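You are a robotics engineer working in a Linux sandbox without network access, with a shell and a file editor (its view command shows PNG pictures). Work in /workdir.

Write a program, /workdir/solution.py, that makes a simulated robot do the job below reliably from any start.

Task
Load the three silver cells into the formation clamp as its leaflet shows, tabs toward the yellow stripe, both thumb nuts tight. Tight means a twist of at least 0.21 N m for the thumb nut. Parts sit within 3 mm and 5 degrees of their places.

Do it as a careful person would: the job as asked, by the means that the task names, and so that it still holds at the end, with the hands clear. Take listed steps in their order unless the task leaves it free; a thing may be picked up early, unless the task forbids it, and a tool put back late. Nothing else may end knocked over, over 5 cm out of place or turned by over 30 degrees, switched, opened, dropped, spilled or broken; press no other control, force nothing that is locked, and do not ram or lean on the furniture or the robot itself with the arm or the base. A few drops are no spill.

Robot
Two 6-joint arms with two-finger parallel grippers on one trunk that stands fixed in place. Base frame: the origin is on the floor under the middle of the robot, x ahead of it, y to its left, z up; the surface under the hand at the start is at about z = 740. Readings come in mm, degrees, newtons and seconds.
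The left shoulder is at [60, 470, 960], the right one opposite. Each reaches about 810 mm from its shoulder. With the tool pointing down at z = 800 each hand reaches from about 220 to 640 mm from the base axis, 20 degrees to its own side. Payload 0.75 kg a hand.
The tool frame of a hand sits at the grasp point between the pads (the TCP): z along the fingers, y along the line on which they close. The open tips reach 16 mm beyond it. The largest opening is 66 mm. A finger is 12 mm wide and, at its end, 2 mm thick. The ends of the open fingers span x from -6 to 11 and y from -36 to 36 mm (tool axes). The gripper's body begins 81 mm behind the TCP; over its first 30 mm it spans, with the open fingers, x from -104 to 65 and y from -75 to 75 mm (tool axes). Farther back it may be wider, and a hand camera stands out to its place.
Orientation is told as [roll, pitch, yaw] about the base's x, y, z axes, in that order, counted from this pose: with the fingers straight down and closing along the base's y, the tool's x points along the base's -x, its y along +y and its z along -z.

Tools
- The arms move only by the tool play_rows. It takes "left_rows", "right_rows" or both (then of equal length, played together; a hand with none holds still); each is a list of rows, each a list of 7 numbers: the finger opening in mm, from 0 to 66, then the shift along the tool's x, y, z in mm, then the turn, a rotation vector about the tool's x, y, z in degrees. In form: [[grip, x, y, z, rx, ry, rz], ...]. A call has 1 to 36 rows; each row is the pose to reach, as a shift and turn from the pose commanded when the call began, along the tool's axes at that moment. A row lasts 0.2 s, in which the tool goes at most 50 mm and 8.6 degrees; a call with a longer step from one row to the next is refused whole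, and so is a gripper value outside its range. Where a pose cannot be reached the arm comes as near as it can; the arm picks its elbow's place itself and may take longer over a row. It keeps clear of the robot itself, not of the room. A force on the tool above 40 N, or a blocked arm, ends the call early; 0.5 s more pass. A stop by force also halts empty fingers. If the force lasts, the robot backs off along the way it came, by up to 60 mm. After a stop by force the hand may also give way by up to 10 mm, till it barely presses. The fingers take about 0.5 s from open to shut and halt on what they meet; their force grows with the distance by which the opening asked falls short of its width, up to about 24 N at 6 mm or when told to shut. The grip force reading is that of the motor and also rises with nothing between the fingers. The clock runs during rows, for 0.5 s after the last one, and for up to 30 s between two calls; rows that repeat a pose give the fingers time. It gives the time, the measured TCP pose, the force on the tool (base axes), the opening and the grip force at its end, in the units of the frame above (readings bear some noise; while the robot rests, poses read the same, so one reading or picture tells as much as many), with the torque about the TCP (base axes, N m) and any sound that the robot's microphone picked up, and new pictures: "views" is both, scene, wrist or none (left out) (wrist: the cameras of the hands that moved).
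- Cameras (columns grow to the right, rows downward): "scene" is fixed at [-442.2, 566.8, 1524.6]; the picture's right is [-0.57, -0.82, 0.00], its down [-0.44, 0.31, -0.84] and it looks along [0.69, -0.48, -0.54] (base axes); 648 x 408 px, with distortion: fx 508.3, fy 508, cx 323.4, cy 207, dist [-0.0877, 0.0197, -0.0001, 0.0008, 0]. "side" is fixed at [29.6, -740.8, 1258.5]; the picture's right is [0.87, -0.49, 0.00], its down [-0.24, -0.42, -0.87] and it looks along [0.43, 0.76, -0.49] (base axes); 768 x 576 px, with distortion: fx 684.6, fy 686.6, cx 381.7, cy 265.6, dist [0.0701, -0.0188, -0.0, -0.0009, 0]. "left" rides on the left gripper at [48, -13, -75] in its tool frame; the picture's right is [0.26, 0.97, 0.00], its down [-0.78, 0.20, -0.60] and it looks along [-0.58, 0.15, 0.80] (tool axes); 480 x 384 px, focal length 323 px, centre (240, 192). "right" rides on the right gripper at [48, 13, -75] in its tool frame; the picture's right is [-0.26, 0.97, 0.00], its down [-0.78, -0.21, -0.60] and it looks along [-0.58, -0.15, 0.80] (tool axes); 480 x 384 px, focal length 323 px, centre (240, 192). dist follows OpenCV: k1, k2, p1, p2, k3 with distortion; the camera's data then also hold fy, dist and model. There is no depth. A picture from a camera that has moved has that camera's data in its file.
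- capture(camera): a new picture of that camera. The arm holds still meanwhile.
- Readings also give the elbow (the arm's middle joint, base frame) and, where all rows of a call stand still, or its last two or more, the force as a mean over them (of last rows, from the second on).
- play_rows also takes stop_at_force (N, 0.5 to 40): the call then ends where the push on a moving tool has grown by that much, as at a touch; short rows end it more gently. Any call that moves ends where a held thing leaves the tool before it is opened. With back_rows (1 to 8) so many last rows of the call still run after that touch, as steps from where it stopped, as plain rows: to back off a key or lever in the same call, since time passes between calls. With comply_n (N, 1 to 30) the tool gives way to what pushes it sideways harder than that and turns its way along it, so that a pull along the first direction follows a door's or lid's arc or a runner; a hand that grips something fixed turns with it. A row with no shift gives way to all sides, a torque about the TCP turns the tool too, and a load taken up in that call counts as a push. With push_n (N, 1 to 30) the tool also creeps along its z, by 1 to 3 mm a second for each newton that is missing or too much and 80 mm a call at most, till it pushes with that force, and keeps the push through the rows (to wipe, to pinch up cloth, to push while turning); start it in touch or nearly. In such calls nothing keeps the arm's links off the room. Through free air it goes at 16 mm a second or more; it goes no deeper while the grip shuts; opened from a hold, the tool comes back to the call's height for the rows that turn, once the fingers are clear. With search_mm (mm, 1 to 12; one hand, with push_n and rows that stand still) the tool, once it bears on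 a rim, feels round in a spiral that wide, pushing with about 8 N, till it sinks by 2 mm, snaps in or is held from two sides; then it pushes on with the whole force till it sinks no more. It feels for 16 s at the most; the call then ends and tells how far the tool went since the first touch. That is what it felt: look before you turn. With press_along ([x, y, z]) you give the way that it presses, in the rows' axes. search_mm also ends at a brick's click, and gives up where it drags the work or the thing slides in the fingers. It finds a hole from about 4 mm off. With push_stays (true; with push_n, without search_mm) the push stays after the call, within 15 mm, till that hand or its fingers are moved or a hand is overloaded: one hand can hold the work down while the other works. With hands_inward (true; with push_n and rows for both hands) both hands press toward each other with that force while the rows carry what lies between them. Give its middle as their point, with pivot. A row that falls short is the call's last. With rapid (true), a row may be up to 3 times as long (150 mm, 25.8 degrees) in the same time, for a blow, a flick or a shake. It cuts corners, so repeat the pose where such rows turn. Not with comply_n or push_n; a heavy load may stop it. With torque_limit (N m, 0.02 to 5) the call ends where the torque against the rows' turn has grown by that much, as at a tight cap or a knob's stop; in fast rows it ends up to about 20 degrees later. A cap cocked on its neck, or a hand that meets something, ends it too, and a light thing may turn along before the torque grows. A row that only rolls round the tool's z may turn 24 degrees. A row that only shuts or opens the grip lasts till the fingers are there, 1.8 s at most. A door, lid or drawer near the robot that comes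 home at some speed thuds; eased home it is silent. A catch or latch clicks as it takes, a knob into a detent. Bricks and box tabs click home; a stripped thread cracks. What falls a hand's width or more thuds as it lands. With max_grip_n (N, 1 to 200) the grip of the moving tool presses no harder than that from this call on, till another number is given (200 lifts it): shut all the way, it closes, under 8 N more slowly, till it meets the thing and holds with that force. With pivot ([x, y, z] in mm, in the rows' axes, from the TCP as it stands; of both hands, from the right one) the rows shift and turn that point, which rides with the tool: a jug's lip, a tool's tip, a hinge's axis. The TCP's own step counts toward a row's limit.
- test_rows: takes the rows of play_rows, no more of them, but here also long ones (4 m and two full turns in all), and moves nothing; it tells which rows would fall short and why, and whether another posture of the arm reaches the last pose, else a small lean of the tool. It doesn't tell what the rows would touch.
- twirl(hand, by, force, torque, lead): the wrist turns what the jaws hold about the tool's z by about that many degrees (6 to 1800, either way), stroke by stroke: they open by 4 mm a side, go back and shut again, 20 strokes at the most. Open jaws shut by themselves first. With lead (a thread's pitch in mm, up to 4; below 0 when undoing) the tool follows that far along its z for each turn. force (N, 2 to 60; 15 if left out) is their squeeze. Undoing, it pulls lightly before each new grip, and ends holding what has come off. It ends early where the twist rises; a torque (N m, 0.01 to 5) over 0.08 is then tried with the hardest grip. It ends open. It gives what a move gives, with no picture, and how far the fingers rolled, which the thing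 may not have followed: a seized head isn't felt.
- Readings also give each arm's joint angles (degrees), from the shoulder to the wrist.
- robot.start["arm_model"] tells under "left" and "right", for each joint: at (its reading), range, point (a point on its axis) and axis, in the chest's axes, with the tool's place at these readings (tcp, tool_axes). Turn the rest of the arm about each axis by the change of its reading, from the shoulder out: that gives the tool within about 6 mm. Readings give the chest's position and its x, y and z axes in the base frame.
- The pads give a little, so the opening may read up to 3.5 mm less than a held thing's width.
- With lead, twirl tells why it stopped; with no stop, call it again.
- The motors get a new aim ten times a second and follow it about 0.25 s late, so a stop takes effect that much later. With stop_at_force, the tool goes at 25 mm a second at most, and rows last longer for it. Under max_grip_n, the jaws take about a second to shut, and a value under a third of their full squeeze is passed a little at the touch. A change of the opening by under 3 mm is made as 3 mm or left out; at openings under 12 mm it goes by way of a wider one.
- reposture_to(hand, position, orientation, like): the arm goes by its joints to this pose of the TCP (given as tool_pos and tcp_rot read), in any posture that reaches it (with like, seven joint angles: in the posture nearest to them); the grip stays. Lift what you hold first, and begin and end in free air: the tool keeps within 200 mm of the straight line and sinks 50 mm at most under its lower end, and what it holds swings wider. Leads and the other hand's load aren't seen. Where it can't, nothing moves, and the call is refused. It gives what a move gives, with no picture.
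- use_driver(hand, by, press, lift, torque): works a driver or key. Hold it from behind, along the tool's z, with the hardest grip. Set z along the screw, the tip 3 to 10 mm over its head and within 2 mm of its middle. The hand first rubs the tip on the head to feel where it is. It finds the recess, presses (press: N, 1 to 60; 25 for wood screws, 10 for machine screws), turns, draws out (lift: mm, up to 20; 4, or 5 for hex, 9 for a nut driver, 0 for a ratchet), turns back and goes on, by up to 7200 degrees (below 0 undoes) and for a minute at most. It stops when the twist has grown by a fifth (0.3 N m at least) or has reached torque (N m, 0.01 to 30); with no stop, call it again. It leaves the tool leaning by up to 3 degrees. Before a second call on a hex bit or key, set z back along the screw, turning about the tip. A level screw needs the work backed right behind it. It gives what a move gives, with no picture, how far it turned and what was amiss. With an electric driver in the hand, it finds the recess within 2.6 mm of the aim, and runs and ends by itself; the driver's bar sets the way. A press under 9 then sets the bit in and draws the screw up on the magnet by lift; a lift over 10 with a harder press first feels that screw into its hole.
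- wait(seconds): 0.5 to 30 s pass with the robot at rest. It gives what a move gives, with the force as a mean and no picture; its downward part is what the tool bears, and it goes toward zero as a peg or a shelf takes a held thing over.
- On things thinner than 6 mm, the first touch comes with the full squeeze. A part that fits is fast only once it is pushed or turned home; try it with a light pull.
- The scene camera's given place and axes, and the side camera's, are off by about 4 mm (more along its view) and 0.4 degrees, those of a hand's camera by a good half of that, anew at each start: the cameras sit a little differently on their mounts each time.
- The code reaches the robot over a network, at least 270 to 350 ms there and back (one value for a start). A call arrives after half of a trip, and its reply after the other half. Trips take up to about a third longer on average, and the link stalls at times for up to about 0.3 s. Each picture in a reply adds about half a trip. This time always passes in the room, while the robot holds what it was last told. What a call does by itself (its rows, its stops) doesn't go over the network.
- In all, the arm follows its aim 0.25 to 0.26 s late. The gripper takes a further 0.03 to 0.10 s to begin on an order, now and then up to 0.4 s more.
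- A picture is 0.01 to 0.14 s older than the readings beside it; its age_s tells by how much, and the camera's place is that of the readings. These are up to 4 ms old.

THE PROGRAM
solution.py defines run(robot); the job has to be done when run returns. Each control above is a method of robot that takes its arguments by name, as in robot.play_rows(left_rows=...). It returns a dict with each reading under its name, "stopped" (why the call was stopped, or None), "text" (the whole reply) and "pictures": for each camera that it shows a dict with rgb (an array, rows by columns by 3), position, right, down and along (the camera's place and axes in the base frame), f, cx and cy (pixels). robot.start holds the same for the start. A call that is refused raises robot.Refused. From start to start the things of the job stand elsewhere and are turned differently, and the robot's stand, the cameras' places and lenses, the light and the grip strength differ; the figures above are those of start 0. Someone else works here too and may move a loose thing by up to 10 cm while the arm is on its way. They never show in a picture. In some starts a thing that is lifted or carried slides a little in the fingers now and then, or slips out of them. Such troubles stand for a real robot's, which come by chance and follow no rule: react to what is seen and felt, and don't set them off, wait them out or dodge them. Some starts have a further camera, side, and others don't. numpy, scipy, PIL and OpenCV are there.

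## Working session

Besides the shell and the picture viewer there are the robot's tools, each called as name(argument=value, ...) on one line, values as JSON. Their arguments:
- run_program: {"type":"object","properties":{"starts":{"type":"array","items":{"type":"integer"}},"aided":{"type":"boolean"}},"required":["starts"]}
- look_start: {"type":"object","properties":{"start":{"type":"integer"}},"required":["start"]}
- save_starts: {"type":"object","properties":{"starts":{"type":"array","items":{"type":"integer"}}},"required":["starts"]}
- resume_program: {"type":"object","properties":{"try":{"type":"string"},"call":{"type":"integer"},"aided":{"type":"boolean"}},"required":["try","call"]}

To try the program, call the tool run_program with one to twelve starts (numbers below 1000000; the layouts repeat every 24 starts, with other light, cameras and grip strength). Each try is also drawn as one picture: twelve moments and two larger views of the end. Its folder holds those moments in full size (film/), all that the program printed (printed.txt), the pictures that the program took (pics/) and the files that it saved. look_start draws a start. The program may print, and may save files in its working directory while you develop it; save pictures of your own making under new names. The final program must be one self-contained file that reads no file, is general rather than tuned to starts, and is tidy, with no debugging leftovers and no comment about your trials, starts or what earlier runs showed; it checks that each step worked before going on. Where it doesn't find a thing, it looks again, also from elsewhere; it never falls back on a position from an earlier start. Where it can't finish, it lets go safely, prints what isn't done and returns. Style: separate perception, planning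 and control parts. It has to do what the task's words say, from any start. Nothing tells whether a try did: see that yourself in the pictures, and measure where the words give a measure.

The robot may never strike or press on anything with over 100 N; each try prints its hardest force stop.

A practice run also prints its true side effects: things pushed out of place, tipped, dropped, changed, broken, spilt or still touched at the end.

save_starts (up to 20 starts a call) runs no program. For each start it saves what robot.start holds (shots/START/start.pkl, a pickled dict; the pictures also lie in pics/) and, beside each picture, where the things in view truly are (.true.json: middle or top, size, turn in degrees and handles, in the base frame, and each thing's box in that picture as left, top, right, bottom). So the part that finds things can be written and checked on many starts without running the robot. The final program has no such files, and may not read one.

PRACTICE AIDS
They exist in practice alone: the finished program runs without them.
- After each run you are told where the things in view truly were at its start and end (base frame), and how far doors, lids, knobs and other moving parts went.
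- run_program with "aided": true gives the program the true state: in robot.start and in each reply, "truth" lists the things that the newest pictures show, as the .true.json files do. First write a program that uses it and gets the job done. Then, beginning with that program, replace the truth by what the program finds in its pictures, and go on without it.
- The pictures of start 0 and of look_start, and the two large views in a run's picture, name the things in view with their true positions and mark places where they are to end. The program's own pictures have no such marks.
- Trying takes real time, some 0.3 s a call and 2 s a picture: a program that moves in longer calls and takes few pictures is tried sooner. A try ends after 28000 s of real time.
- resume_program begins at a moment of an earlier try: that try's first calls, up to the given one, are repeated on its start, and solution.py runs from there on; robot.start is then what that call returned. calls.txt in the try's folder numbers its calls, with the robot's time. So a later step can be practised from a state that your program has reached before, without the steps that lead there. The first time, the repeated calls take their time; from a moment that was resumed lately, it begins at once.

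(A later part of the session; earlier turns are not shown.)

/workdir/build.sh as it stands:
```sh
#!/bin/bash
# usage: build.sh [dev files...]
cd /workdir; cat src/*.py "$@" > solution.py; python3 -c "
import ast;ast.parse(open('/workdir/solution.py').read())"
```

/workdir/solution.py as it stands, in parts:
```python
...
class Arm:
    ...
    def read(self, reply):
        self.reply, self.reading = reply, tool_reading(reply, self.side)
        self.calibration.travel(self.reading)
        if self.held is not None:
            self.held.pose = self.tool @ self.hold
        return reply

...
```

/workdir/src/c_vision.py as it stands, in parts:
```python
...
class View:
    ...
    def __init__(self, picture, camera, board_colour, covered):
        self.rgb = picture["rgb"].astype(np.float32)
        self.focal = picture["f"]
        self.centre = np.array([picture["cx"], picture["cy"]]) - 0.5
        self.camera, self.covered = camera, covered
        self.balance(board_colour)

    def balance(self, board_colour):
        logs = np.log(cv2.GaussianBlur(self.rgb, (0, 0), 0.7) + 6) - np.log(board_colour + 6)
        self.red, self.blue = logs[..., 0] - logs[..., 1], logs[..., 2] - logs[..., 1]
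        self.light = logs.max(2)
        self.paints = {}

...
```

```bash
cd /workdir && cat src/a_geometry.py src/c_vision.py src/e_scene.py src/i_worker.py
```

```text
"""Loads three pouch cells into the formation clamp as its leaflet shows, and tightens both thumb nuts.

Perception fits the parts' shapes to the hand cameras' pictures, and keeps each arm calibrated against the kit.
Planning chooses grasps, relays and paths. Control carries them out, and checks each step before the next.
"""

from dataclasses import dataclass, replace
from itertools import product

import cv2
import numpy as np
from scipy.spatial.transform import Rotation

# ======================================================================
# Geometry (millimetres; poses are 4 x 4 matrices)
# ======================================================================

X_AXIS, Y_AXIS, UP = np.eye(3)
FINGERS_DOWN = np.diag([-1.0, 1.0, -1.0])
TURNED_OVER = np.diag([-1.0, 1.0, -1.0, 1.0])


def pose(position=(0, 0, 0), axes=np.eye(3)):
    out = np.zeros(np.broadcast_shapes(np.shape(position)[:-1], np.shape(axes)[:-2]) + (4, 4))
    out[..., :3, :3], out[..., :3, 3], out[..., 3, 3] = axes, position, 1
    return out


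def inverse(frame):
    return np.linalg.inv(frame)


def apply(frame, points):
    return np.asarray(points, float) @ frame[:3, :3].T + frame[:3, 3]


def unit(vector):
    vector = np.asarray(vector, float)
    return vector / (np.linalg.norm(vector, axis=-1, keepdims=True) + 1e-12)


def rotation(vector):
    """Rotation matrices of rotation vectors in radians."""
    matrices = Rotation.from_rotvec(np.array(vector, float).reshape(-1, 3)).as_matrix()
    return matrices.reshape(np.shape(vector)[:-1] + (3, 3))


def rotation_vector(matrix):
    return Rotation.from_matrix(matrix).as_rotvec()


def turn(axis, degrees):
    return rotation(unit(axis) * np.radians(degrees)[..., None])


def orthonormal(matrix):
    left, _, right = np.linalg.svd(matrix)
    return left @ right


def swing(source, target):
    """Smallest rotation that takes one direction to another."""
    axis = np.cross(source, target)
    return rotation(unit(axis) * np.arctan2(np.linalg.norm(axis), np.dot(source, target)))


def angle_between(first, second):
    return np.degrees(np.arccos(np.clip(np.dot(unit(first), unit(second)), -1, 1)))


def flat_pose(x, y, z, yaw=0.0):
    return pose((x, y, z), turn(UP, yaw))


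def yaw_of(frame):
    return np.degrees(np.arctan2(frame[1, 0] - frame[0, 1], frame[0, 0] + frame[1, 1]))


def tilt_of(frame):
    return angle_between(frame[:3, 2], UP)


def upside_down(frame):
    return tilt_of(frame) > 125


def raised(frame, height):
    return pose((0, 0, height)) @ frame


def nudged(frame, step):
    """The frame shifted by step[:3] and turned about its origin by step[3:], in outer axes."""
    return pose(frame[:3, 3] + step[:3], rotation(step[3:]) @ frame[:3, :3])


def difference(frame, reference):
    """The step for which nudged(reference, step) is the frame."""
    return np.r_[frame[:3, 3] - reference[:3, 3],
                 rotation_vector(frame[:3, :3] @ reference[:3, :3].T)]


def gap(frame, reference):
    """Distance in mm and angle in degrees between two frames."""
    step = difference(frame, reference)
    return np.linalg.norm(step[:3]), np.degrees(np.linalg.norm(step[3:]))


def shortened(vector, length):
    return vector * min(1.0, length / (np.linalg.norm(vector) + 1e-9))


def information(shift, degrees):
    """Inverse covariance of a pose from its spreads along and about the three axes."""
    spread = np.r_[np.broadcast_to(shift, 3), np.radians(np.broadcast_to(degrees, 3))]
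    return np.diag(1 / spread ** 2)


# ======================================================================
# Perception: pictures, edges and pose fits
# ======================================================================

EDGE_TRUST = {None: 0.5, "steel": 0.5}
MODEL_ERROR = 0.3
OVEREXPOSED = 246


def ramp(values, zero, one):
    return np.clip((values - zero) / (one - zero), 0, 1)


def widened(mask, radius):
    disc = cv2.getStructuringElement(cv2.MORPH_ELLIPSE, (2 * radius + 1,) * 2)
    return cv2.dilate(mask.astype(np.uint8), disc) > 0


def sample(image, places):
    places = places.astype(np.float32)
    return cv2.remap(image.astype(np.float32, copy=False), places[..., 0], places[..., 1],
                     cv2.INTER_LINEAR, borderMode=cv2.BORDER_REPLICATE)


class View:
    """One picture of a hand camera, with its colours told relative to the kit board's."""

    def __init__(self, picture, camera, board_colour, covered):
        self.rgb = picture["rgb"].astype(np.float32)
        self.focal = picture["f"]
        self.centre = np.array([picture["cx"], picture["cy"]]) - 0.5
        self.camera, self.covered = camera, covered
        self.balance(board_colour)

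    def balance(self, board_colour):
        logs = np.log(cv2.GaussianBlur(self.rgb, (0, 0), 0.7) + 6) - np.log(board_colour + 6)
        self.red, self.blue = logs[..., 0] - logs[..., 1], logs[..., 2] - logs[..., 1]
        self.light = logs.max(2)
        self.paints = {}

    def paint(self, name):
        """For each pixel, how well it agrees with a paint: 0 or less for no, 1 or more for yes."""
        if name not in self.paints:
            self.paints[name] = self.match_paint(name).astype(np.float32)
        return self.paints[name]

    def match_paint(self, name):
        red, blue, light = self.red, self.blue, self.light
        lit = ramp(light, -2.0, -1.5)
        if name == "orange":
            return ramp(red, 0.08, 0.36) * ramp(blue + 1.6 * red, -0.25, 0.0)
        if name == "blue":
            return ramp(blue - red, 0.85, 1.15) * lit
        if name == "yellow":
            return ramp(blue, -0.15, -0.6) * ramp(blue + 1.6 * red, 0.0, -0.25)
        if name == "stripe":
            return ramp(blue, -0.08, -0.33) * ramp(blue + 1.6 * red, 0.05, -0.15)
        if name == "black":
            return np.clip(0.3 - light, 0, 2.5) / 0.9 * ramp(np.hypot(red, blue), 0.5, 0.3) - 0.7
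        warmth = cv2.GaussianBlur(red - blue, (0, 0), 0.8)
        if name == "steel":
            return np.clip(0.05 - warmth, 0, 0.2) / 0.09 * ramp(warmth, -0.45, -0.3) * lit - 0.85
        return ramp(warmth, -0.55, -0.15) * ramp(warmth, 0.5, 0.25) * lit

    def project(self, points):
        local = apply(inverse(self.camera), points)
        return local[..., :2] / np.maximum(local[..., 2:], 1.0) * self.focal + self.centre

    def rays(self, pixels):
        slopes = (pixels - self.centre) / self.focal
        return np.concatenate([slopes, np.ones_like(slopes[..., :1])], -1) @ self.camera[:3, :3].T

    def on_plane(self, pixels, height):
        rays, eye = self.rays(pixels), self.camera[:3, 3]
        return eye + rays * (height - eye[2]) / np.minimum(rays[..., 2:], -0.05)

    def shows(self, pixels, border=3):
        """Which pixels lie in the picture and clear of the fingers."""
        size = np.array(self.covered.shape[::-1])
        index = np.clip(np.round(pixels), 0, size - 1).astype(int)
        inside = ((pixels >= border) & (pixels <= size - 1 - border)).all(-1)
        return inside & ~self.covered[index[..., 1], index[..., 0]]

    def silhouette(self, things, above=-np.inf, paint=None):
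        """The pixels that the things take up, the kit board aside.

        What stays under a height is left out, unless it could pass for something of a paint.
        """
        solids = [(apply(thing.pose, solid.rings), solid.paint or thing.solids[0].paint)
                  for thing in things for solid in thing.solids if solid is not BOARD]
        mask = np.zeros(self.covered.shape, np.uint8)
        for rings, colour in sorted(solids, key=lambda solid: round(solid[0][..., 2].max())):
            counts = rings[..., 2].max() > above or colour == paint or (colour, paint) == ("stripe", "yellow")
            low, high = np.clip(16 * self.project(rings), -1e5, 1e5).astype(np.int32)
            sides = np.stack([low, high, np.roll(high, 1, 0), np.roll(low, 1, 0)], 1)
            for polygon in [low, high, *sides]:
                cv2.fillPoly(mask, [polygon], int(counts), shift=4)
        return mask > 0


def hidden(points, eye, things, owner=None):
    """Which points the things hide from the eye; the owner is the thing they lie on."""
    out = np.zeros(len(points), bool)
    for thing in things:
        into = inverse(thing.pose)
        local, local_eye = apply(into, points), apply(into, eye)
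        for solid in thing.solids:
            out |= solid.hides(local_eye, local, -0.7 if thing is owner else 0.7)
    return out


def edge_offsets(view, pixels, normals, paint, reach):
    """Where, along each normal, the paint ends (px); NaN where it doesn't within reach."""
    steps = np.arange(-reach - 4, reach + 4.1, 0.5)
    across = np.c_[-normals[:, 1], normals[:, 0]]
    lines = pixels[:, None] + steps[:, None] * normals[:, None]
    strips = [lines + side * across[:, None] for side in (-1, 0, 1)]
    colours = np.mean([sample(view.rgb, strip) for strip in strips], 0)
    change = np.zeros(lines.shape[:2])
    change[:, 1:-1] = np.linalg.norm(colours[:, 2:] - colours[:, :-2], axis=2)
    if paint:
        match = np.mean([sample(view.paint(paint), strip) for strip in strips], 0)
        total = np.cumsum(match, 1)
        drop = (total[:, 7:-9] - total[:, 2:-14] - total[:, 13:-3] + total[:, 8:-8]) / 5
    else:
        drop = change[:, 8:-8] / 30
    clear = view.shows(lines, 0)
    clear = clear[:, 8:-8] & clear[:, 3:-13] & clear[:, 13:-3]
    merit = np.minimum(drop, 1) * clear * np.exp(-0.5 * (steps[8:-8] / reach) ** 2)
    best, rows = merit.argmax(1), np.arange(len(pixels))
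    found = (drop[rows, best] > 0.35) & clear[rows, best]
    near = np.arange(-3, 4)
    window = change[rows[:, None], best[:, None] + 8 + near]
    peak = best + 8 + near[(window * np.exp(-0.5 * (near / 3.0) ** 2)).argmax(1)]
    around = change[rows[:, None], peak[:, None] + np.arange(-2, 3)]
    weights = np.maximum(around - 0.5 * around.max(1, keepdims=True), 1e-6)
    offsets = steps[peak] + 0.5 * (weights @ np.arange(-2, 3)) / weights.sum(1)
    return np.where(found, offsets, np.nan)


def match_edges(view, thing, scenery, reach):
    """The thing's visible edge points, their normals in the picture and where each was found."""
    eye, rows = view.camera[:3, 3], []
    own_eye = apply(inverse(thing.pose), eye)
    by_face = thing.kind == "nut" and reach <= 5 and abs(unit(own_eye)[2]) > 0.35
    for solid in (NUT_TOP if own_eye[2] > 0 else NUT_UNDERSIDE) if by_face else thing.solids:
        if solid.edges == "none":
            continue
        local, tangents, outward = solid.visible_edges(own_eye)
        points = apply(thing.pose, local)
        pixels = view.project(points)
        keep = view.shows(pixels) & (apply(inverse(view.camera), points)[:, 2] > 20)
        if keep.any():
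            keep[keep] = ~hidden(points[keep], eye, scenery, thing)
        alike = [other for other in scenery if other is not thing and other.solids[0].paint == solid.paint]
        if keep.any() and solid.paint in ("orange", "yellow"):
            keep[keep] = ~hidden(eye + 4 * (points[keep] - eye), eye, alike)
        if not keep.any():
            continue
        local, pixels = local[keep], pixels[keep]
        heading = view.project(apply(thing.pose, local + tangents[keep])) - pixels
        normals = unit(np.c_[heading[:, 1], -heading[:, 0]])
        away = view.project(apply(thing.pose, local + outward[keep])) - pixels
        normals *= np.sign((normals * away).sum(1))[:, None]
        offsets = edge_offsets(view, pixels, normals, solid.paint, reach)
        weight = np.clip(np.linalg.norm(heading, axis=1), 0.2, 1.0) * EDGE_TRUST.get(solid.paint, 1)
        targets = (normals * pixels).sum(1) + offsets
        thing.expected += len(local)
        rows.append(np.c_[local, normals, targets, weight][np.isfinite(offsets)])
    return np.vstack(rows) if rows else np.zeros((0, 7))


def edge_equations(view, thing, matches):
    """Misfits in px, and their slopes against a nudge of the thing and of the camera."""
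    points, normals = apply(thing.pose, matches[:, :3]), matches[:, 3:5]
    local = apply(inverse(view.camera), points)
    slopes = local[:, :2] / local[:, 2:]
    misfit = (normals * (slopes * view.focal + view.centre)).sum(1) - matches[:, 5]
    pull = np.c_[normals, -(normals * slopes).sum(1)] * view.focal / local[:, 2:]
    pull = pull @ view.camera[:3, :3].T
    by_thing = np.c_[pull, np.cross(points - thing.pose[:3, 3], pull)]
    by_camera = -np.c_[pull, np.cross(points - view.camera[:3, 3], pull)]
    return misfit, by_thing, by_camera


def fit_poses(views, things, scenery, camera_firmness=None, reaches=(8, 4, 2.5)):
    """Moves the things, as far as their firmness allows, onto the edges in the views.

    With a camera_firmness, the camera of the only view moves too. Returns the covariance of
    the camera's pose followed by those of the things.
    """
    def frames():
        return [views[0].camera] + [thing.pose for thing in things]

    priors = frames()
    firmness = [camera_firmness] + [thing.firmness for thing in things]
    for reach in reaches:
        for thing in things:
            thing.expected = 0
        matches = [(view, n, match_edges(view, thing, scenery, reach))
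                   for view in views for n, thing in enumerate(things, 1)]
        for tolerance in (reach, 0.6 * reach, 0.4 * reach):
            normal, gradient = np.zeros((6 * len(priors),) * 2), np.zeros(6 * len(priors))
            for n, (frame, firm) in enumerate(zip(frames(), firmness)):
                block = slice(6 * n, 6 * n + 6)
                normal[block, block] = information(1e-4, 1e-4) if firm is None else firm
                gradient[block] = normal[block, block] @ difference(frame, priors[n])
            for thing in things:
                thing.matched = 0
            for view, n, match in matches:
                misfit, by_thing, by_camera = edge_equations(view, things[n - 1], match)
                blur = np.hypot(1, MODEL_ERROR * np.linalg.norm(by_thing[:, :3], axis=1))
                weight = match[:, 6] / (blur * (1 + (misfit / (tolerance * blur)) ** 2)) ** 2
                slopes, index = np.c_[by_camera, by_thing], np.r_[0:6, 6 * n:6 * n + 6]
                normal[np.ix_(index, index)] += slopes.T @ (slopes * weight[:, None])
                gradient[index] += slopes.T @ (misfit * weight)
                things[n - 1].matched += int((np.abs(misfit) < 1.25 * blur).sum())
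            step = -np.linalg.solve(normal, gradient).reshape(-1, 6)
            if camera_firmness is not None:
                views[0].camera = nudged(views[0].camera, step[0])
            for thing, move in zip(things, step[1:]):
                if thing.firmness is not None:
                    thing.pose = nudged(thing.pose, move)
    covariance = np.linalg.inv(normal)
    return [covariance[n:n + 6, n:n + 6] for n in range(0, len(normal), 6)]


def fit_part(view, part, scenery, reaches):
    """Fits one part; a bar also from guesses along its length, till one of its ends is found."""
< truncated lines 347-422 >
    IN_HAND = information((3, 0.8, 2.5), (1.5, 6, 1.5))
    ON_BOARD = information((6, 6, 0.1), (0.05, 0.05, 2))
    ON_SHOULDER = information((1, 1, 1), (2.5, 2.5, 1))

    def __init__(self):
        self.board = Thing("board", np.eye(4))
        self.base = Thing("base", np.eye(4), self.ON_BOARD)
        self.parts, self.last_seen, self.colours = [], [], {}
        self.clutter, self.tiers = Clutter(), Relief([self.board]).heights[None]

    @property
    def things(self):
        return [self.board, self.base] + self.parts

    def relief(self, without=None, undercut=False):
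        things = [thing for thing in self.things[1:] if thing is not without]
        return Undercut([self.board] + things, self.tiers) if undercut else Relief(things, self.tiers[-1])

    def overhangs(self, points):
        """Whether clutter rises close beside or over any of the points."""
        return (Relief([], self.tiers[-1]).under(points, 10) > points[..., 2] + 20).any()

    def screened(self, part, view):
        """Whether clutter may stand between a part and the camera."""
        return self.overhangs(np.linspace(part.pose[:3, 3], view.camera[:3, 3] - 20 * UP, 60))

    def missing(self, kind):
        return KINDS[kind].count - sum(part.kind == kind for part in self.parts)

    def loose(self, kind):
        return [part for part in self.parts if part.kind == kind and not part.placed]

    @property
    def incomplete(self):
        return any(self.missing(kind) for kind in KINDS)

    @property
    def mounted(self):
        return [self.base] + [part for part in self.parts if part.placed]

    @property
    def clamp_lost(self):
        """Whether the last picture should have shown the clamp, and did not."""
        expected, matched = np.sum([(thing.expected, thing.matched) for thing in self.mounted], 0)
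        return expected > 60 and matched < 0.15 * expected

    def forget(self, parts):
        self.parts = [part for part in self.parts if part not in parts]
        self.last_seen += [part.pose[:3, 3] * (1, 1, 0) for part in parts]

    def map_ground(self, views, keep_out):
        """Takes in what the views show of the clutter; keep_out holds further heights to stay above."""
        if self.clutter.table is None:
            self.clutter.table = table_tint(views)
        for view in views:
            self.clutter.carve(view, [thing for thing in self.things[1:] if not self.screened(thing, view)])
        self.tiers = np.maximum(self.clutter.tiers(), np.maximum(Relief([self.board]).heights, keep_out))

    def view(self, arm, picture, camera):
        cover = finger_cover(picture, arm.calibration.mount, arm.opening)
        return View(picture, camera, self.colours[arm.side], cover)

    def find_kit(self, arm, picture, colour):
        """Starts an arm's calibration from a picture of the kit; tells if it showed the kit."""
        self.colours[arm.side], calibration = colour, arm.calibration
        view = self.view(arm, picture, arm.reading @ calibration.mount)
        grid = np.insert(np.mgrid[100:900:3, -600:600:3].transpose(1, 2, 0), 2, BOARD_HEIGHT, 2)
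        score, frame = best_outline([view], [BASE, STRIPE], grid.astype(float), [])
        calibration.restart(self.base.pose @ inverse(frame))
        prediction = calibration.predict_camera(arm.reading)
        view.camera, base = prediction[0], Thing("base", self.base.pose)
        covariances = fit_poses([view], [base], [base], np.linalg.inv(prediction[1]), (18, 12, 6, 3))
        if score < 0.25 or base.agreement < 0.6 or base.matched < 150:
            return False
        calibration.correct(prediction, view.camera, 4 * covariances[0])
        self.observe(arm, picture)
        return True

    def rebalance(self, arm, views):
        """Takes the kit board's tint anew from where it lies in an arm's views."""
        colour = board_colour([(view.rgb, (table_depths(view) > 15) & ~view.covered & ~view.silhouette([self.base]))
                               for view in views])
        if colour is not None:
            self.colours[arm.side] = colour * self.colours[arm.side][1] / colour[1]
        for view in views:
            view.balance(self.colours[arm.side])

    def find_clamp(self, views):
        """Finds the clamp's base anew by its stripe, and moves what is on it along."""
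        loose = [part for part in self.parts if not part.placed]
        yaws = yaw_of(self.base.pose) + np.arange(-45, 46, 3)
        fits = []
        for guess in (self.base.pose, best_outline(views, [STRIPE], SEARCH_GRID, loose, yaws)[1]):
            base, *load = (Thing(thing.kind, guess @ inverse(self.base.pose) @ thing.pose) for thing in self.mounted)
            base.firmness = self.ON_BOARD
            covariance = fit_poses(views, [base], [base] + load + loose, reaches=(12, 6, 3))[1]
            fits.append((base.agreement, base.pose @ inverse(self.base.pose), covariance))
        _, shift, covariance = max(fits, key=lambda fit: fit[0])
        for thing in self.mounted:
            thing.pose = shift @ thing.pose
        self.base.firmness = np.linalg.inv(covariance + 9 * self.UNREST)

    def follow_held(self, arm, view):
        """Finds how the part in the hand lies in it, and masks it out of the view.

        The black rests on the kit board would pass for edges of a black part.
        """
        part, tool = arm.held, view.camera @ inverse(arm.calibration.mount)
        part.pose = tool @ arm.hold
        lever = np.eye(6)
        lever[:3, 3:] = np.cross(apply(tool, PINCH) - part.pose[:3, 3], np.eye(3))
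        lever = np.kron(np.eye(2), tool[:3, :3].T) @ lever
        part.firmness = lever.T @ self.IN_HAND @ lever
        if part.solids[0].paint == "black":
            view.covered = view.covered | widened(view.silhouette([self.board]), 5)
        fit_part(view, part, self.things, (14, 7, 4, 2.5))
        arm.hold = inverse(tool) @ part.pose
        view.covered = view.covered | widened(view.silhouette([part]), 3)

    def observe(self, arm, picture):
        """Brings the camera, the arm's calibration and the parts in view into agreement."""
        prediction = arm.calibration.predict_camera(arm.reading)
        camera, spread, _ = prediction
        view = self.view(arm, picture, camera)
        if arm.held is not None:
            self.follow_held(arm, view)
        doubt = np.degrees(np.sqrt(np.trace(spread[3:, 3:])))
        reaches = (26, 18, 12, 6, 3) if doubt > 0.8 else (10, 5, 2.5)
        resting = [thing for thing in self.things[1:] if thing is not arm.held]
        before = [part.pose for part in resting]
        trusted = resting
        for last in (False, True):
            covariances = fit_poses([view], [self.board] + trusted, [self.board] + resting,
                                    np.linalg.inv(spread), reaches)
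            agreeing = [part for part in trusted if part.agreement > 0.4 or part.matched < 4]
            if last or len(agreeing) == len(trusted):
                break
            trusted, view.camera = agreeing, camera
            for part, frame in zip(resting, before):
                part.pose = frame
        for part, covariance in zip(trusted, covariances[2:]):
            if part.matched >= 8:
                part.firmness = np.linalg.inv(covariance + self.UNREST)
        for part in resting:
            if part.placed and (part not in trusted or part.matched < 30):
                part.pose = self.base.pose @ inverse(before[0]) @ part.pose
        arm.calibration.correct(prediction, view.camera, covariances[0])
        arm.read(arm.reply)
        return view

    def reconsider(self, part, view):
        """Takes a round part to stand or lie another way, if that fits a view clearly better."""
        others = [thing for thing in self.things if thing is not part]
        middle, relief = apply(part.pose, KINDS[part.kind].middle), Relief(others)
        score, rival = find_round_part([view], middle, [part.kind], others, relief)
        if score > max(0.5, fitness([view], part, others, relief) + 0.1):
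            part.pose, part.expected, part.matched = rival.pose, rival.expected, rival.matched

    def perched(self, spring, view):
        """Whether a spring that should be down on the plate has rather caught on its post's shoulder."""
        rival = Thing("spring", raised(spring.pose, SHOULDER - spring.pose[2, 3]), self.ON_SHOULDER)
        fit_poses([view], [rival], [rival if thing is spring else thing for thing in self.things], reaches=(10, 5, 2.5))
        if rival.agreement < spring.agreement + 0.1:
            return False
        spring.pose = rival.pose
        return True

    def discover(self, views):
        """Looks in the views for the parts that are not known yet."""
        for kind in KINDS:
            while self.missing(kind) and not KINDS[kind].round:
                part = find_flat_part(views, kind, self.things, Relief(self.things))
                if part is None:
                    break
                self.parts.append(part)
        kinds = [kind for kind in KINDS if KINDS[kind].round and self.missing(kind)]
        spots = yellow_spots(views, self.things)[:8] if kinds else []
        found = [find_round_part(views, spot, kinds, self.things, Relief(self.things)) for spot in spots]
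        for _, part in sorted((pair for pair in found if pair[0] > 0.5), key=lambda pair: -pair[0]):
            if self.missing(part.kind) and all(gap(part.pose, other.pose)[0] > 17 for other in self.parts):
                self.parts.append(part)


# ======================================================================
# Control: looking about
# ======================================================================

# Poses as (x, y, z, yaw, lean): the first two lists in the robot's frame for the left arm and mirrored
# for the right one, the others in the kit's frame.
PARKED = (300, 380, 1020, 0, 0)
OVERVIEWS = [(320, 110, 1075, -25, 14), (290, 70, 1090, -8, 0), (330, 30, 1020, -40, 10), (330, 200, 1050, 20, 10)]
SURVEY = {
    "right": [(-110, -330, 190, 80, 0), (-190, -130, 190, 0, 0), (-20, -130, 200, -90, 0), (-50, -360, 190, 10, 0),
              (-85, -390, 200, 0, 20), (-210, -300, 220, 0, 0)],
    "left": [(-90, 330, 190, -80, 0), (-200, 40, 200, 0, 0), (-20, 120, 200, 90, 0), (-190, 260, 220, 0, 0)],
}


class Lookout:
    """Both arms and what is known of the scene."""

    def __init__(self, robot):
        self.robot, self.scene = robot, Scene()
        self.arms = [Arm(robot, "right"), Arm(robot, "left")]
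        self.clamp_doubted = False

    def go_uncalibrated(self, arm, x, y, z, yaw, lean):
        arm.follow([arm.kinematics.joints(hand_pose((x, arm.sign * y, z), arm.sign * yaw, lean))])

    def park(self, arm):
        x, y, z, yaw, _ = PARKED
        goal = arm.calibration.base() @ hand_pose((x, arm.sign * y, z), yaw)
        if gap(arm.tool, goal)[0] > 40:
            arm.follow(path(arm, goal, self.scene.relief(arm.held)))

    def travel(self, arm, goal):
        """Takes a hand to a pose, with the other one out of its way."""
        for other in self.arms:
            if other is not arm:
                self.park(other)
        arm.follow(path(arm, goal, self.scene.relief(arm.held)))

    def look(self, arm):
        """Takes a picture; parts that are not where they were are looked for in it."""
        view = self.scene.observe(arm, arm.picture())
        self.clamp_doubted |= self.scene.clamp_lost
        gone = [part for part in self.scene.parts if part is not arm.held and not part.placed
                and part.expected > 40 and part.agreement < 0.2 and not self.scene.screened(part, view)]
        if gone:
            self.scene.forget(gone)
            self.scene.discover([view])
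        return view

    def look_from(self, arm, tool):
        """Takes a picture from a pose, or from as far toward it as the arm gets."""
        try:
            self.travel(arm, tool)
        except Setback as setback:
            print(f"{setback}; looking from there")
        return self.look(arm)

    def inspect(self, point, views, distance):
        """Views of a point from that many sides."""
        return [self.look_from(arm, tool)
                for arm, tool in viewpoints(self.arms, point, self.scene.relief(), distance)[:views]]

    def find_clamp(self):
        """Looks at the clamp from afar, in case that it has shifted."""
        self.scene.find_clamp(self.inspect(apply(self.scene.base.pose, (-40, 0, 20)), views=3, distance=280))
        self.clamp_doubted = False

    def find_kit(self, arm):
        """Finds the kit board, and the camera's place on the hand, with one arm."""
        for overview in OVERVIEWS:
            self.go_uncalibrated(arm, *overview)
            picture = arm.picture()
            colour = board_colour([(picture["rgb"], True)])
            if colour is None:
                continue
            shots = [(picture, arm.opening), (self.robot.start["pictures"][arm.side], arm.opening)]
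            arm.calibration.mount = mount_from_fingers(shots, arm.nominal_mount, colour)
            if self.scene.find_kit(arm, picture, colour):
                return
        raise Setback("the clamp and its kit board were not found")

    def sweep_kit(self, arm, shift=(0, 0, 0), twist=0):
        """An arm's views of its half of the kit."""
        return [self.look_from(arm, pose(shift) @ hand_pose((x, y, z), yaw + twist, lean))
                for x, y, z, yaw, lean in SURVEY[arm.side]]

    def examine(self, views):
        """Finds missing parts in the views, with a closer look at yellow spots that stay unexplained."""
        self.scene.discover(views)
        self.scene.map_ground(views, trunk_heights(self.arms[0]))
        for spot in yellow_spots(views, self.scene.things)[:3]:
            if self.scene.missing("spring") or self.scene.missing("nut"):
                self.scene.discover(views + self.inspect(spot, views=2, distance=150))

    def survey(self):
        """Calibrates both arms against the kit board and finds the parts."""
        views = []
        for arm in self.arms:
            self.go_uncalibrated(arm, *PARKED)
        for arm in self.arms:
            self.find_kit(arm)
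            own = self.sweep_kit(arm)
            self.scene.rebalance(arm, own)
            views += own
            self.park(arm)
        self.examine(views)

    def search(self, kind):
        """Looks for missing parts where they were last seen, then for one of a kind all over."""
        places, self.scene.last_seen = self.scene.last_seen, []
        for place in reversed(places):
            if self.scene.incomplete:
                self.examine(self.inspect(place, views=3, distance=260))
        for shift, twist in (((0, 0, 0), 0), ((-25, 30, 30), 30), ((15, -30, 30), -30)):
            if not self.scene.loose(kind):
                self.examine([view for arm in self.arms for view in self.sweep_kit(arm, shift, twist)])
```

```bash
cd /workdir && cat src/j_skills.py
```

```text
# ======================================================================
# Control: handling the parts
# ======================================================================

UNSURE = information((3, 3, 0.6), (0.8, 0.8, 3))
UNSURE_TIPPED = information((3, 3, 2), (7, 7, 7))
ON_POSTS = information((1, 1, 3), (2.5, 2.5, 0.7))
ON_STACK = information((1, 1, 0.4), (0.4, 0.4, 0.7))
IN_POCKET = information((2, 2, 1), (2, 2, 2))
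ON_THREAD = information((1, 1, 1), (0.3, 0.3, 1))
TIPS = pose(PINCH)
# Finger tips that stand out farther under a cell meet the stack before the cell is in its pocket.
POCKET_TIPS = 8.0


def bore_height(part):
    """The height of the lower mouth of a part's higher bore."""
    return part.pose[2, 3] + KINDS[part.kind].span * abs(part.pose[2, 1])


def on_posts(part, place):
    """Whether a part has its bores round the posts, the same way round as at its place."""
    offset = np.linalg.norm((part.pose - place)[:2, 3])
    depth = 2 if part.kind == "nut" and offset < 2 else 3.5
    return part.kind != "cell" and offset < 4.5 and bore_height(part) < POST_TOP - depth


def corrected_aim(aim, part, place):
    """The sideways allowance for the next go, after a part came down beside its place."""
    return shortened(aim + 0.5 * (place - part.pose)[:3, 3] * (1, 1, 0), 2.5)


class Handler(Lookout):
    """Picks parts up and puts them down."""

    def sight(self, arm, part):
        """Looks afresh at a part that is about to be picked."""
        part.firmness = UNSURE if abs(tilt_of(part.pose) - 90) > 87 else UNSURE_TIPPED
        view = self.look(arm)
        if part.kind == "bar":
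            part.firmness = UNSURE
            fit_part(view, part, self.scene.things, (10, 5, 2.5))
        if KINDS[part.kind].round and part.agreement < 0.75:
            self.scene.reconsider(part, view)
        if part in self.scene.parts and (part.agreement < 0.45 or part.matched < 12):
            self.scene.forget([part])
            self.scene.discover([view])
        if part not in self.scene.parts:
            raise Setback(f"the {part.kind} is not where it was")

    def close_on(self, arm, kind, width):
        arm.relax()
        arm.set_grip(0, KINDS[kind].squeeze, rows=4)
        if not -5 < arm.opening - width < 3:
            raise Setback(f"the fingers closed to {arm.opening:.0f} mm on the {kind}")

    def take(self, move):
        """Closes the fingers on a part; tells the way in which to lift it."""
        arm, part, spec, grip = move.grasp.arm, move.part, KINDS[move.part.kind], move.grasp.grip
        part.pose = move.source
        upward = way_out(part.pose @ move.approach, move.slanted)

        def hand(height):
            return pose(height * upward) @ part.pose @ move.approach

        arm.grip, hover = move.opening, spec.height - grip.point[2] + spec.depth + 7
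        self.travel(arm, hand(45))
        self.sight(arm, part)
        seen, (shift, degrees) = part.pose, gap(part.pose, move.source)
        if degrees > 20 or ((shift > 4 or degrees > 2) and not possible(
                arm, hand(3), move.opening, self.scene.relief(undercut=move.slanted))):
            raise Setback(f"the {part.kind} needs another grasp")
        arm.glide(hand(hover))
        self.sight(arm, part)
        if gap(part.pose, seen)[1] > 12:
            raise Setback(f"the {part.kind} does not lie as it seemed to")
        arm.align(TIPS, hand(hover) @ TIPS, 30, 1.5)
        if arm.miss(TIPS, hand(hover) @ TIPS, 0) > 5:
            raise Setback(f"the hand did not get over the {part.kind}")
        arm.glide(hand(4), 6)
        if arm.sink(TIPS, hand(0) @ TIPS, push=7) > 3.3 and ground_gap(arm.tool, arm.opening) > 2.3:
            raise Setback(f"the fingers did not get down beside the {part.kind}")
        self.close_on(arm, part.kind, grip.width)
        arm.held, arm.hold, arm.slipped = part, pinched(inverse(arm.tool) @ part.pose, move.grasp), False
        return upward

    def watch(self, arm):
        """Looks with a part in the hand, and checks that it is still there."""
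        if arm.opening < min(grip.width for grip in KINDS[arm.held.kind].grips) - 8:
            arm.slipped = True
            raise Setback(f"the {arm.held.kind} slipped out of the fingers")
        self.look(arm)

    def bring(self, arm, frame):
        """Carries the part in the hand to a pose over the clamp, and checks that the clamp is there."""
        self.travel(arm, frame @ inverse(arm.hold))
        self.watch(arm)
        if self.scene.clamp_lost:
            raise Setback("the clamp is not where it was")

    def release(self, move, height=30):
        """Lets go of a part that bears on something, and rises with the fingers clear of it on both sides."""
        arm = move.grasp.arm
        arm.relax()
        arm.held, middle = None, apply(arm.tool, PINCH)
        arm.set_grip(move.grasp.grip.width + 2 * FINGER_GAP, rows=3)
        arm.align(TIPS, pose((*middle[:2], apply(arm.tool, PINCH)[2]), arm.tool[:3, :3]), 0, 4, tries=3)
        arm.rise(height)

    def set_down(self, move, tool):
        """Brings the part in the hand down on the kit board, with the hand in about that pose."""
        arm = move.grasp.arm

        def hand(height):
            lowest = apply(tool @ arm.hold, SKINS[move.part.kind])[:, 2].min()
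            return raised(tool, height - lowest)

        if move.slides:
            arm.glide(hand(6), 8, free=False)
        else:
            self.travel(arm, hand(20))
        self.watch(arm)
        arm.glide(hand(4), 8)
        arm.sink(TIPS, raised(tool, -2) @ TIPS)

    def put(self, move, spot):
        """Sets the part in the hand aside."""
        arm, part = move.grasp.arm, move.part
        self.set_down(move, spot @ move.grasp.tool)
        level = swing(part.pose[:3, 2], spot[:3, 2]) @ part.pose[:3, :3]
        resting = pose((*part.pose[:2, 3], spot[2, 3]), level)
        self.release(move, 45)
        part.pose = resting
        self.sight(arm, part)

    def topple(self, move):
        """Stands the part in the hand on its edge, and lets it tip onto its foot."""
        self.set_down(move, move.destination @ inverse(move.grasp.arm.hold))
        self.release(move, 60)
        self.scene.forget([move.part])

    def draw_out(self, part):
        """Drags a part that no grasp fits into the open, with shut finger tips on its top."""
        found = drag_for(self.arms, part, self.scene.relief(part))
        if found is None:
            return
        arm, tool, shift = found
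        try:
            arm.set_grip(0)
            self.travel(arm, raised(tool, 25))
            self.look(arm)
            arm.glide(raised(tool, 8))
            if arm.align(TIPS, raised(tool, 6) @ TIPS, 0, 2):
                arm.sink(TIPS, raised(tool, -4) @ TIPS)
                arm.wipe(shift, 5)
        except Setback as setback:
            print(f"{setback}; backing off")
        arm.relax()
        arm.rise(30)
        arm.set_grip(FULL_OPENING)

    def enter(self, arm, over):
        """Gets the part in the hand onto the tips of the posts."""
        part, aim = arm.held, np.zeros(3)
        self.bring(arm, over(POST_TOP + 20))
        for _ in range(6):
            arm.glide(over(POST_TOP + 7) @ inverse(arm.hold))
            self.watch(arm)
            arm.align(arm.hold, pose(aim) @ over(POST_TOP + 5), KINDS[part.kind].span, 1.2)
            arm.feel(arm.hold, pose(aim) @ over(THREAD_START - (1 if part.kind == "nut" else 2)), 2.2)
            self.watch(arm)
            aim = corrected_aim(aim, part, over(0))
            if KINDS[part.kind].round and part.pose[2, 3] > THREAD_START + 0.5:
                arm.seek(3.5)
                self.watch(arm)
            elif not on_posts(part, over(0)) and bore_height(part) < POST_TOP - 1:
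                arm.feel(arm.hold, over(THREAD_START - 4), 1.2, 16)
                self.watch(arm)
            if on_posts(part, over(0)):
                return
            arm.rise(POST_TOP + 16 - part.pose[2, 3], free=False)
            self.watch(arm)
            if KINDS[part.kind].round and part.pose[2, 3] < POST_TOP - 0.5:
                return arm.relax()
        raise Setback(f"the {part.kind} did not go onto the posts")

    def lower(self, arm, over, level):
        """Works the part in the hand down the posts in stages, easing it up where it catches."""
        part, catches = arm.held, 0
        enough = level + KINDS[part.kind].slack
        while bore_height(part) > enough and catches < 6:
            height = part.pose[2, 3]
            if height > STUB_FOOT:
                arm.align(arm.hold, over(height), KINDS[part.kind].span, 0.8, tries=2, pressing=True)
            goal = max(level - 3, STUB_FOOT - 8 if height > STUB_FOOT - 2 else height - 22)
            arm.feel(arm.hold, over(goal), 0.8 + 0.2 * catches, 20)
            self.watch(arm)
            if bore_height(part) > max(goal + 5.5, enough):
                catches += 1
                arm.glide(over(bore_height(part) + 5) @ inverse(arm.hold), 8, free=False)
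                self.watch(arm)

    def thread(self, move, over, level):
        """Lowers the part in the hand down the posts, and checks where it rests."""
        arm, part = move.grasp.arm, move.part
        self.lower(arm, over, level)
        if not on_posts(part, over(level)):
            raise Setback(f"the {part.kind} came off the posts")
        highest = level + KINDS[part.kind].slack + 0.5
        let_go, down = part.pose, KINDS[part.kind].round or bore_height(part) < highest
        self.release(move)
        for guess in [over(level)] if down else [over(level), let_go]:
            part.pose, part.firmness = guess, ON_STACK if down else ON_POSTS
            view = self.scene.observe(arm, arm.picture())
            if part.agreement > 0.5:
                break
        if part.kind == "spring" and (self.scene.perched(part, view) or part.agreement < 0.3):
            raise Setback("the spring is not down on the plate")
        if not down and (part.agreement < 0.5 or bore_height(part) > highest):
            raise Setback(f"the {part.kind} is not down on the stack")

    def seat(self, move, place):
        """Lowers the cell in the hand into its carrier's pocket, and checks where it rests."""
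        arm, part, aim = move.grasp.arm, move.part, np.zeros(3)
        self.bring(arm, raised(place(), 35))
        for _ in range(4):
            arm.glide(pose(aim + 10 * UP) @ place() @ inverse(arm.hold))
            for _ in range(2):
                self.watch(arm)
                arm.align(arm.hold, pose(aim + 7 * UP) @ place(), KINDS[part.kind].span, 1.2)
            arm.feel(arm.hold, pose(aim - 3 * UP) @ place(), 2.0)
            self.watch(arm)
            if np.abs(difference(part.pose, place())[:3]).max() < 2:
                break
            if apply(inverse(arm.hold), PINCH)[2] < -POCKET_TIPS:
                raise Setback("the cell has slid up in the fingers")
            aim = corrected_aim(aim, part, place())
            arm.rise(12, free=False)
        else:
            raise Setback("the cell did not go into its pocket")
        self.release(move)
        part.firmness = IN_POCKET
        self.look(arm)
        step = difference(part.pose, place())
        if part.agreement < 0.4 or np.abs(step[:2]).max() > 2.2 or np.degrees(np.abs(step[3:]).max()) > 2.5:
            raise Setback("the cell does not lie in its pocket")

    def withdraw(self, arm, opening):
        """Opens the fingers and rises, aslant if they are under an overhang."""
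        arm.relax()
        arm.held = None
        arm.set_grip(opening)
        arm.rise(45, way_out(arm.tool, True) if self.scene.overhangs(apply(arm.tool, PINCH)) else UP)

    def recover(self, move):
        """Brings the hand, empty, clear of everything after a setback."""
        arm, part = move.grasp.arm, move.part
        if arm.held is not None and not arm.slipped and not on_posts(part, move.destination):
            arm.relax()
            arm.rise(20)
            spot = Router(self.arms, self.scene, part, move.destination).spot_for(move.grasp)
            return self.put(replace(move, slides=False), move.source if spot is None else spot)
        if arm.held is not None and arm.slipped:
            self.scene.forget([part])
        self.withdraw(arm, move.opening)
        self.scene.discover([self.look(arm)])


# ======================================================================
# Control: the thumb nuts
# ======================================================================

TIGHT_TORQUE = 0.21
TORQUE_MARGIN = 0.04
AMPLE_TORQUE = 0.31
SEATING_TORQUE = 0.13
HIGHEST_SEAT = 94.0
USUAL_SEAT = 89.5
LOWEST_SEAT = 85.0
NUT_OPENING = 46.0
NUT_TIPS = 6.0


def counted_height(nut):
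    """Where a nut's turns so far have brought it, had there been no stop."""
    return THREAD_START - PITCH * nut.wound / 360


class Fitter(Handler):
    """Starts, runs down and tightens thumb nuts, stroke by stroke."""

    def find_on_post(self, arm, nut):
        """Looks for a nut where it should be on its post."""
        posts = apply(self.scene.base.pose, [(0, y, 0) for y in POSTS_Y]) * (1, 1, 0)
        post = posts[np.linalg.norm(posts - nut.pose[:3, 3], axis=1).argmin()]
        nut.pose, nut.firmness = pose(post + max(counted_height(nut), STUB_FOOT) * UP), ON_THREAD
        self.look(arm)
        if nut.agreement < 0.4:
            raise Setback("a nut is not on its post")

    def start_nut(self, move, over):
        """Turns the nut in the hand onto its thread."""
        arm, nut = move.grasp.arm, move.part
        self.enter(arm, over)
        nut.wound, _ = arm.screw(nut.pose[:3, 3], FIRST_STROKE, 15, torque_limit=0.25)
        self.release(move)
        self.find_on_post(arm, nut)

    def grip_nut(self, arm, nut, tool):
        self.find_on_post(arm, nut)
        arm.align(TIPS, pose(nut.pose[:3, 3] + NUT_TIPS * UP, tool[:3, :3]), 0, 1.3)
        self.close_on(arm, "nut", 30)

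    def swing_back(self, arm, nut, degrees):
        """Opens the fingers and turns them back round a nut, their tips above the bar."""
        arm.relax()
        arm.set_grip(NUT_OPENING)
        arm.align(TIPS, pose(nut.pose[:3, 3] + (NUT_TIPS + 0.5) * UP, arm.tool[:3, :3]), 0, 4.5, tries=2)
        upright = lean_of(arm.tool) < 8
        arm.follow(arm.circling(nut.pose[:3, 3], degrees, 0), 80 if upright else 55, rapid=True)

    def stroke(self, arm, nut, tool, arc):
        """Turns a nut through an arc, by parts where it may seat; tells if it may have seated."""
        self.grip_nut(arm, nut, tool)
        wary = counted_height(nut) - PITCH * arc / 360 < HIGHEST_SEAT
        parts, options = (int(np.ceil(arc / 80)), {"torque_limit": SEATING_TORQUE}) if wary else (1, {})
        wound = nut.wound
        for _ in range(parts):
            turned, resisted = arm.screw(nut.pose[:3, 3], arc / parts, 38, **options)
            nut.wound += turned
            resisted |= wary and arm.miss(TIPS, nut.pose, 0) > 4.5
            if resisted:
                break
        self.swing_back(arm, nut, nut.wound - wound)
        return resisted or counted_height(nut) < USUAL_SEAT

    def tighten(self, arm, nut, tool, idle):
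        """Turns a seated nut on till it bears an ample twist, or the pads have slipped over a rib."""
        self.grip_nut(arm, nut, tool)
        before = arm.tool
        nut.twist = arm.wring(nut.pose[:3, 3], idle + AMPLE_TORQUE) - idle
        self.swing_back(arm, nut, -yaw_of(arm.tool[:3, :3] @ before[:3, :3].T))

    def run_down(self, arm, tool, arc, nut, until):
        """Winds a nut down to a height at most, and tightens it if it seats."""
        arm.grip = NUT_OPENING
        self.travel(arm, raised(tool, 25))
        idle, tightenings = arm.idle_twist(), 0
        self.look(arm)
        arm.glide(tool)
        while counted_height(nut) > until and tightenings < 12:
            if nut.twist > SEATING_TORQUE or self.stroke(arm, nut, tool, arc):
                self.tighten(arm, nut, tool, idle)
                tightenings += 3 if nut.twist > SEATING_TORQUE else 1
                if nut.twist > TIGHT_TORQUE + TORQUE_MARGIN:
                    break

    def wind(self, nut, until=LOWEST_SEAT):
        """Runs a nut down with the arm that can do it best."""
        for _ in range(4):
            found = stroke_for(self.arms, nut.pose[:3, 3] + NUT_TIPS * UP)
            if found is None:
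                break
            arm = found[0]
            try:
                self.run_down(*found, nut, until)
                return arm.rise(35)
            except Setback as setback:
                print(f"{setback}; trying again")
                self.withdraw(arm, NUT_OPENING)
                self.find_clamp()
        raise Setback("a nut could not be turned")


# ======================================================================
# Control: the job
# ======================================================================

# The leaflet's steps: the part, and its y and height on the clamp's base.
STEPS = [("carrier", 0, 15), ("cell", 0, 23), ("carrier", 0, 27), ("cell", 0, 35), ("carrier", 0, 39),
         ("cell", 0, 47), ("plate", 0, 51.5), ("spring", 70, 59.5), ("spring", -70, 59.5), ("bar", 0, 85.2),
         ("nut", 70, THREAD_START), ("nut", -70, THREAD_START)]
BAR_TOP = 93.0


class Worker(Fitter):
    """Carries out the leaflet's steps."""

    def plan(self, kind, goal, failed):
        """The best first move for a part of a kind; one that lies on the clamp comes first.

        A part that no grasp fits is looked at again, and then drawn into the open.
        """
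        for misses in range(5):
            if self.scene.missing(kind):
                self.search(kind)
            parts = self.scene.loose(kind)
            astray = [part for part in parts if gap(part.pose, goal)[0] < 90 and part.pose[2, 3] > BASE_TOP - 3]
            for slanted in (False, True):
                moves = [Router(self.arms, self.scene, part, goal, failed, slanted).first_move()
                         for part in astray or parts]
                if any(moves):
                    return min(filter(None, moves), key=lambda move: move.cost)
            if parts and 0 < misses < 4:
                self.draw_out((astray or parts)[0])
            self.scene.forget(parts)
        raise Setback(f"no {kind} was found within reach")

    def carry_out(self, move, place):
        arm, part = move.grasp.arm, move.part
        turned, level = inverse(place()) @ move.destination, place()[2, 3]

        def over(height):
            return raised(place(), height - level) @ turned

        threaded = move.final and on_posts(part, place()) and gap(move.source, move.destination)[1] < 30
        upward = self.take(move)
        if not threaded:
            arm.rise(LIFT / 3 if move.slides else LIFT, upward, free=not move.slides)
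        self.watch(arm)
        if not move.final:
            return self.topple(move) if move.topples else self.put(move, move.destination)
        if part.kind == "cell":
            self.seat(move, place)
        elif part.kind == "nut":
            self.start_nut(move, over)
        else:
            if not threaded:
                self.enter(arm, over)
            self.thread(move, over, level)
        part.placed = True

    def attempt(self, move, place):
        """Carries out a move, and leaves the hand empty however it goes; tells if it went well."""
        try:
            self.carry_out(move, place)
            return True
        except Setback as setback:
            print(f"{setback}; trying again")
        for _ in range(3):
            try:
                self.recover(move)
                return False
            except Setback as setback:
                print(f"{setback}; backing off")
        raise Setback(f"the {move.grasp.arm.side} hand could not be got clear")

    def do_step(self, kind, y, z):
        carriers = [part for part in self.scene.parts if part.kind == "carrier" and part.placed]

        def place():
            under = max(carriers, key=lambda part: part.pose[2, 3]) if kind == "cell" else self.scene.base
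            return flat_pose(*apply(under.pose, (0, y, 0))[:2], z, yaw_of(under.pose))

        failed = []
        for _ in range(12):
            if self.clamp_doubted:
                self.find_clamp()
            move = self.plan(kind, place(), failed)
            if not self.attempt(move, place):
                failed.append(move.grasp)
            if move.part.placed:
                return move.part
        raise Setback(f"the {kind} could not be put in place")

    def fit_nut(self, step, until):
        """Starts a nut and winds it down; one that is lost before its first full turn is fetched again."""
        for _ in range(3):
            nut = self.do_step(*step)
            try:
                self.wind(nut, until)
                return nut
            except Setback:
                if nut.wound > 360:
                    raise
                self.scene.forget([nut])
        raise Setback("a nut did not stay on its post")

    def do_nuts(self):
        """The nuts go down by turns, so that the bar stays level, till neither turns any farther."""
        first, second = self.fit_nut(STEPS[-2], BAR_TOP), self.fit_nut(STEPS[-1], LOWEST_SEAT)
        self.wind(first)
        for nut in 2 * [second, first]:
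            wound = nut.wound
            self.wind(nut)
            if nut.wound - wound < 90 and min(first.twist, second.twist) >= TIGHT_TORQUE:
                return
        raise Setback(f"the nuts bore {first.twist:.2f} and {second.twist:.2f} N m")

    def work(self):
        self.survey()
        for step in STEPS[:-2]:
            self.do_step(*step)
        self.do_nuts()

    def clear_hands(self):
        for arm in self.arms:
            try:
                if arm.held is not None:
                    self.withdraw(arm, arm.opening + 2 * FINGER_GAP)
                self.park(arm)
            except Setback as setback:
                print(setback)


def run(robot):
    worker = Worker(robot)
    try:
        worker.work()
        print("Done: the three cells are loaded and both thumb nuts are tight.")
    except Exception as trouble:
        placed = sum(part.placed for part in worker.scene.parts)
        left = [f"the {kind}" for kind, _, _ in STEPS[placed:]] + ["tightening the nuts"]
        print(f"Stopped: {trouble}. Not done: {', '.join(left)}.")
    worker.clear_hands()
```

```bash
cd /workdir && python3 - <<'E'
import re
p='src/c_vision.py'
s=open(p).read()
s=s.replace("def __init__(self, picture, camera, board_colour, covered):","def __init__(self, picture, camera, reference, covered):")
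s=s.replace("        self.balance(board_colour)\n\n    def balance(self, board_colour):\n        logs = np.log(cv2.GaussianBlur(self.rgb, (0, 0), 0.7) + 6) - np.log(board_colour + 6)",
"        self.balance(reference)\n\n    def balance(self, reference):\n        logs = np.log(cv2.GaussianBlur(self.rgb, (0, 0), 0.7) + 6) - np.log(reference + 6)")
open(p,'w').write(s)
E
grep -n "board_colour" src/*.py; ./build.sh; awk 'length>120' solution.py; python3 -m pyflakes solution.py 2>&1 | head; cat dev/smoke.py | head -60
```

```text
src/c_vision.py:242:def board_colour(areas):
src/e_scene.py:89:        colour = board_colour([(view.rgb, (table_depths(view) > 15) & ~view.covered & ~view.silhouette([self.base]))
src/i_worker.py:74:            colour = board_colour([(picture["rgb"], True)])
python3.13: No module named pyflakes
"""Runs the control code (devlog build) against an ideal kinematic robot with perception stubbed, to catch slips of the pen."""
import sys,os,time,shutil; sys.path.insert(0,'/workdir/dev')
os.makedirs('/tmp/smoke%s'%sys.argv[1],exist_ok=True); os.chdir('/tmp/smoke%s'%sys.argv[1])
from t_plan2 import *
w,V=scene(sys.argv[1]); rng=np.random.default_rng(int(sys.argv[2]) if len(sys.argv)>2 else 0); P_FAIL=float(sys.argv[3]) if len(sys.argv)>3 else 0
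class Replay:
    class Refused(Exception): pass
    def __init__(s):
        s.start=dict(w.arms[0].reply); s.start['pictures']={}; s.t=0; s.state=dict(s.start); s.n=0
        for a in w.arms:
            for k in ('_tool_pos','_tcp_rot'): s.state[a.side+k]=a.reply[a.side+k]
    def capture(s,camera): s.t+=.6; return {'pictures':{camera:{'rgb':None}}}
    def play_rows(s,**kw):
        side='left' if 'left_rows' in kw else 'right'; a=[x for x in w.arms if x.side==side][0]; rows=np.array(kw[side+'_rows']); assert 1<=len(rows)<=36
        d=np.diff(np.vstack([np.zeros(7),rows]),axis=0); k=3 if kw.get('rapid') else 1
        R=Rotation.from_rotvec(np.radians(np.vstack([np.zeros(3),rows[:,4:]]))); dr=np.degrees((R[:-1].inv()*R[1:]).magnitude())
        if np.linalg.norm(d[:,1:4],axis=1).max()>50*k or dr.max()>8.6*k: print('  long row',dr.max().round(1),np.linalg.norm(d[:,1:4],axis=1).max().round(),kw.keys())
        s.t+=.2*len(rows)+.85
        T=a.kinematics.tool(a.command)@pose(rows[-1,1:4],rotation(np.radians(rows[-1,4:]))); q=a.kinematics.joints(T); lead=np.clip(q-a.joints,a.SAG-a.PLAY/2,a.SAG+a.PLAY/2)
        T=a.kinematics.tool(q-lead); st=s.state=dict(s.state); st[side+'_tool_pos']=T[:3,3].tolist(); st[side+'_tcp_rot']=Rotation.from_matrix(T[:3,:3]@FINGERS_DOWN.T).as_euler('xyz',degrees=True).tolist()
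        g=rows[-1,0]; st[side+'_gripper_width']=g if g>0 else WIDTH[0]-.5; st['stopped']=None; st['text']=''; st['time_s']=s.t
        nuts=[p for p in w.scene.parts if p.kind=='nut' and np.linalg.norm(p.pose[:3,3]-apply(a.tool,PINCH))<25]
        seated=g==0 and nuts and counted_height(nuts[0])<90
        st[side+'_wrist_torque']=(-(0.45 if seated else 0.1)*T[:3,2]).tolist()
        if seated and kw.get('torque_limit'): st['stopped']='torque'; st[side+'_tool_pos']=a.reply[side+'_tool_pos']; st[side+'_tcp_rot']=a.reply[side+'_tcp_rot']
        elif rng.random()<P_FAIL: st['stopped']='the held thing left the tool' if a.held and rng.random()<.5 else 'force'
        return st
WIDTH=[0]; _c=Handler.close_on
def close_on(self,arm,kind,width): WIDTH[0]=width; _c(self,arm,kind,width)
Handler.close_on=close_on
def observe(self,arm,picture):
    for t in self.things: t.expected=t.matched=100
    arm.read(arm.reply); return V[0]
Scene.observe=observe; LOST=[]; _f=Scene.forget
def forget(self,parts): _f(self,parts); LOST.extend(parts)
def discover(self,views):
    while LOST:
        p=LOST.pop(); sp=free_spots(p.kind,self.relief(),np.eye(4)); sp=sp[sp[:,0,3]<60]; p.pose=sp[rng.integers(len(sp))]; self.parts.append(p)
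Scene.perched=lambda *a:False; Scene.forget=forget; Scene.discover=discover; Scene.find_clamp=lambda s,v:None; Scene.follow_held=None
Lookout.survey=lambda s:None
R=Replay(); S.Worker=Worker
def _init(self,robot):
    self.__dict__=w.__dict__; self.robot=robot
    for a in self.arms: a.robot=robot; a.reset_command()
Worker.__init__=_init
t=time.time(); S.run(R); print('sim %.0f s, real %.0f s'%(R.t,time.time()-t))
```

```bash
cd /workdir && ./build.sh dev/devlog.py && (timeout 550 python3 dev/smoke.py 36 2>&1 | tail -8) & cd /workdir; sleep 3; (timeout 550 python3 dev/smoke.py 44 1 0.02 2>&1 | tail -25); wait
```

```text
the cell did not go into its pocket; trying again
Done: the three cells are loaded and both thumb nuts are tight.
cpu 35
sim 1541 s, real 37 s
something slipped out of the right hand; trying again
something slipped out of the right hand; trying again
the cell did not go into its pocket; trying again
the cell did not go into its pocket; trying again
something slipped out of the right hand; trying again
the cell did not go into its pocket; trying again
something slipped out of the right hand; trying again
the cell did not go into its pocket; trying again
the cell did not go into its pocket; trying again
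something slipped out of the right hand; trying again
something slipped out of the right hand; trying again
the right arm was stopped: force; trying again
Done: the three cells are loaded and both thumb nuts are tight.
cpu 46
sim 2377 s, real 46 s
```

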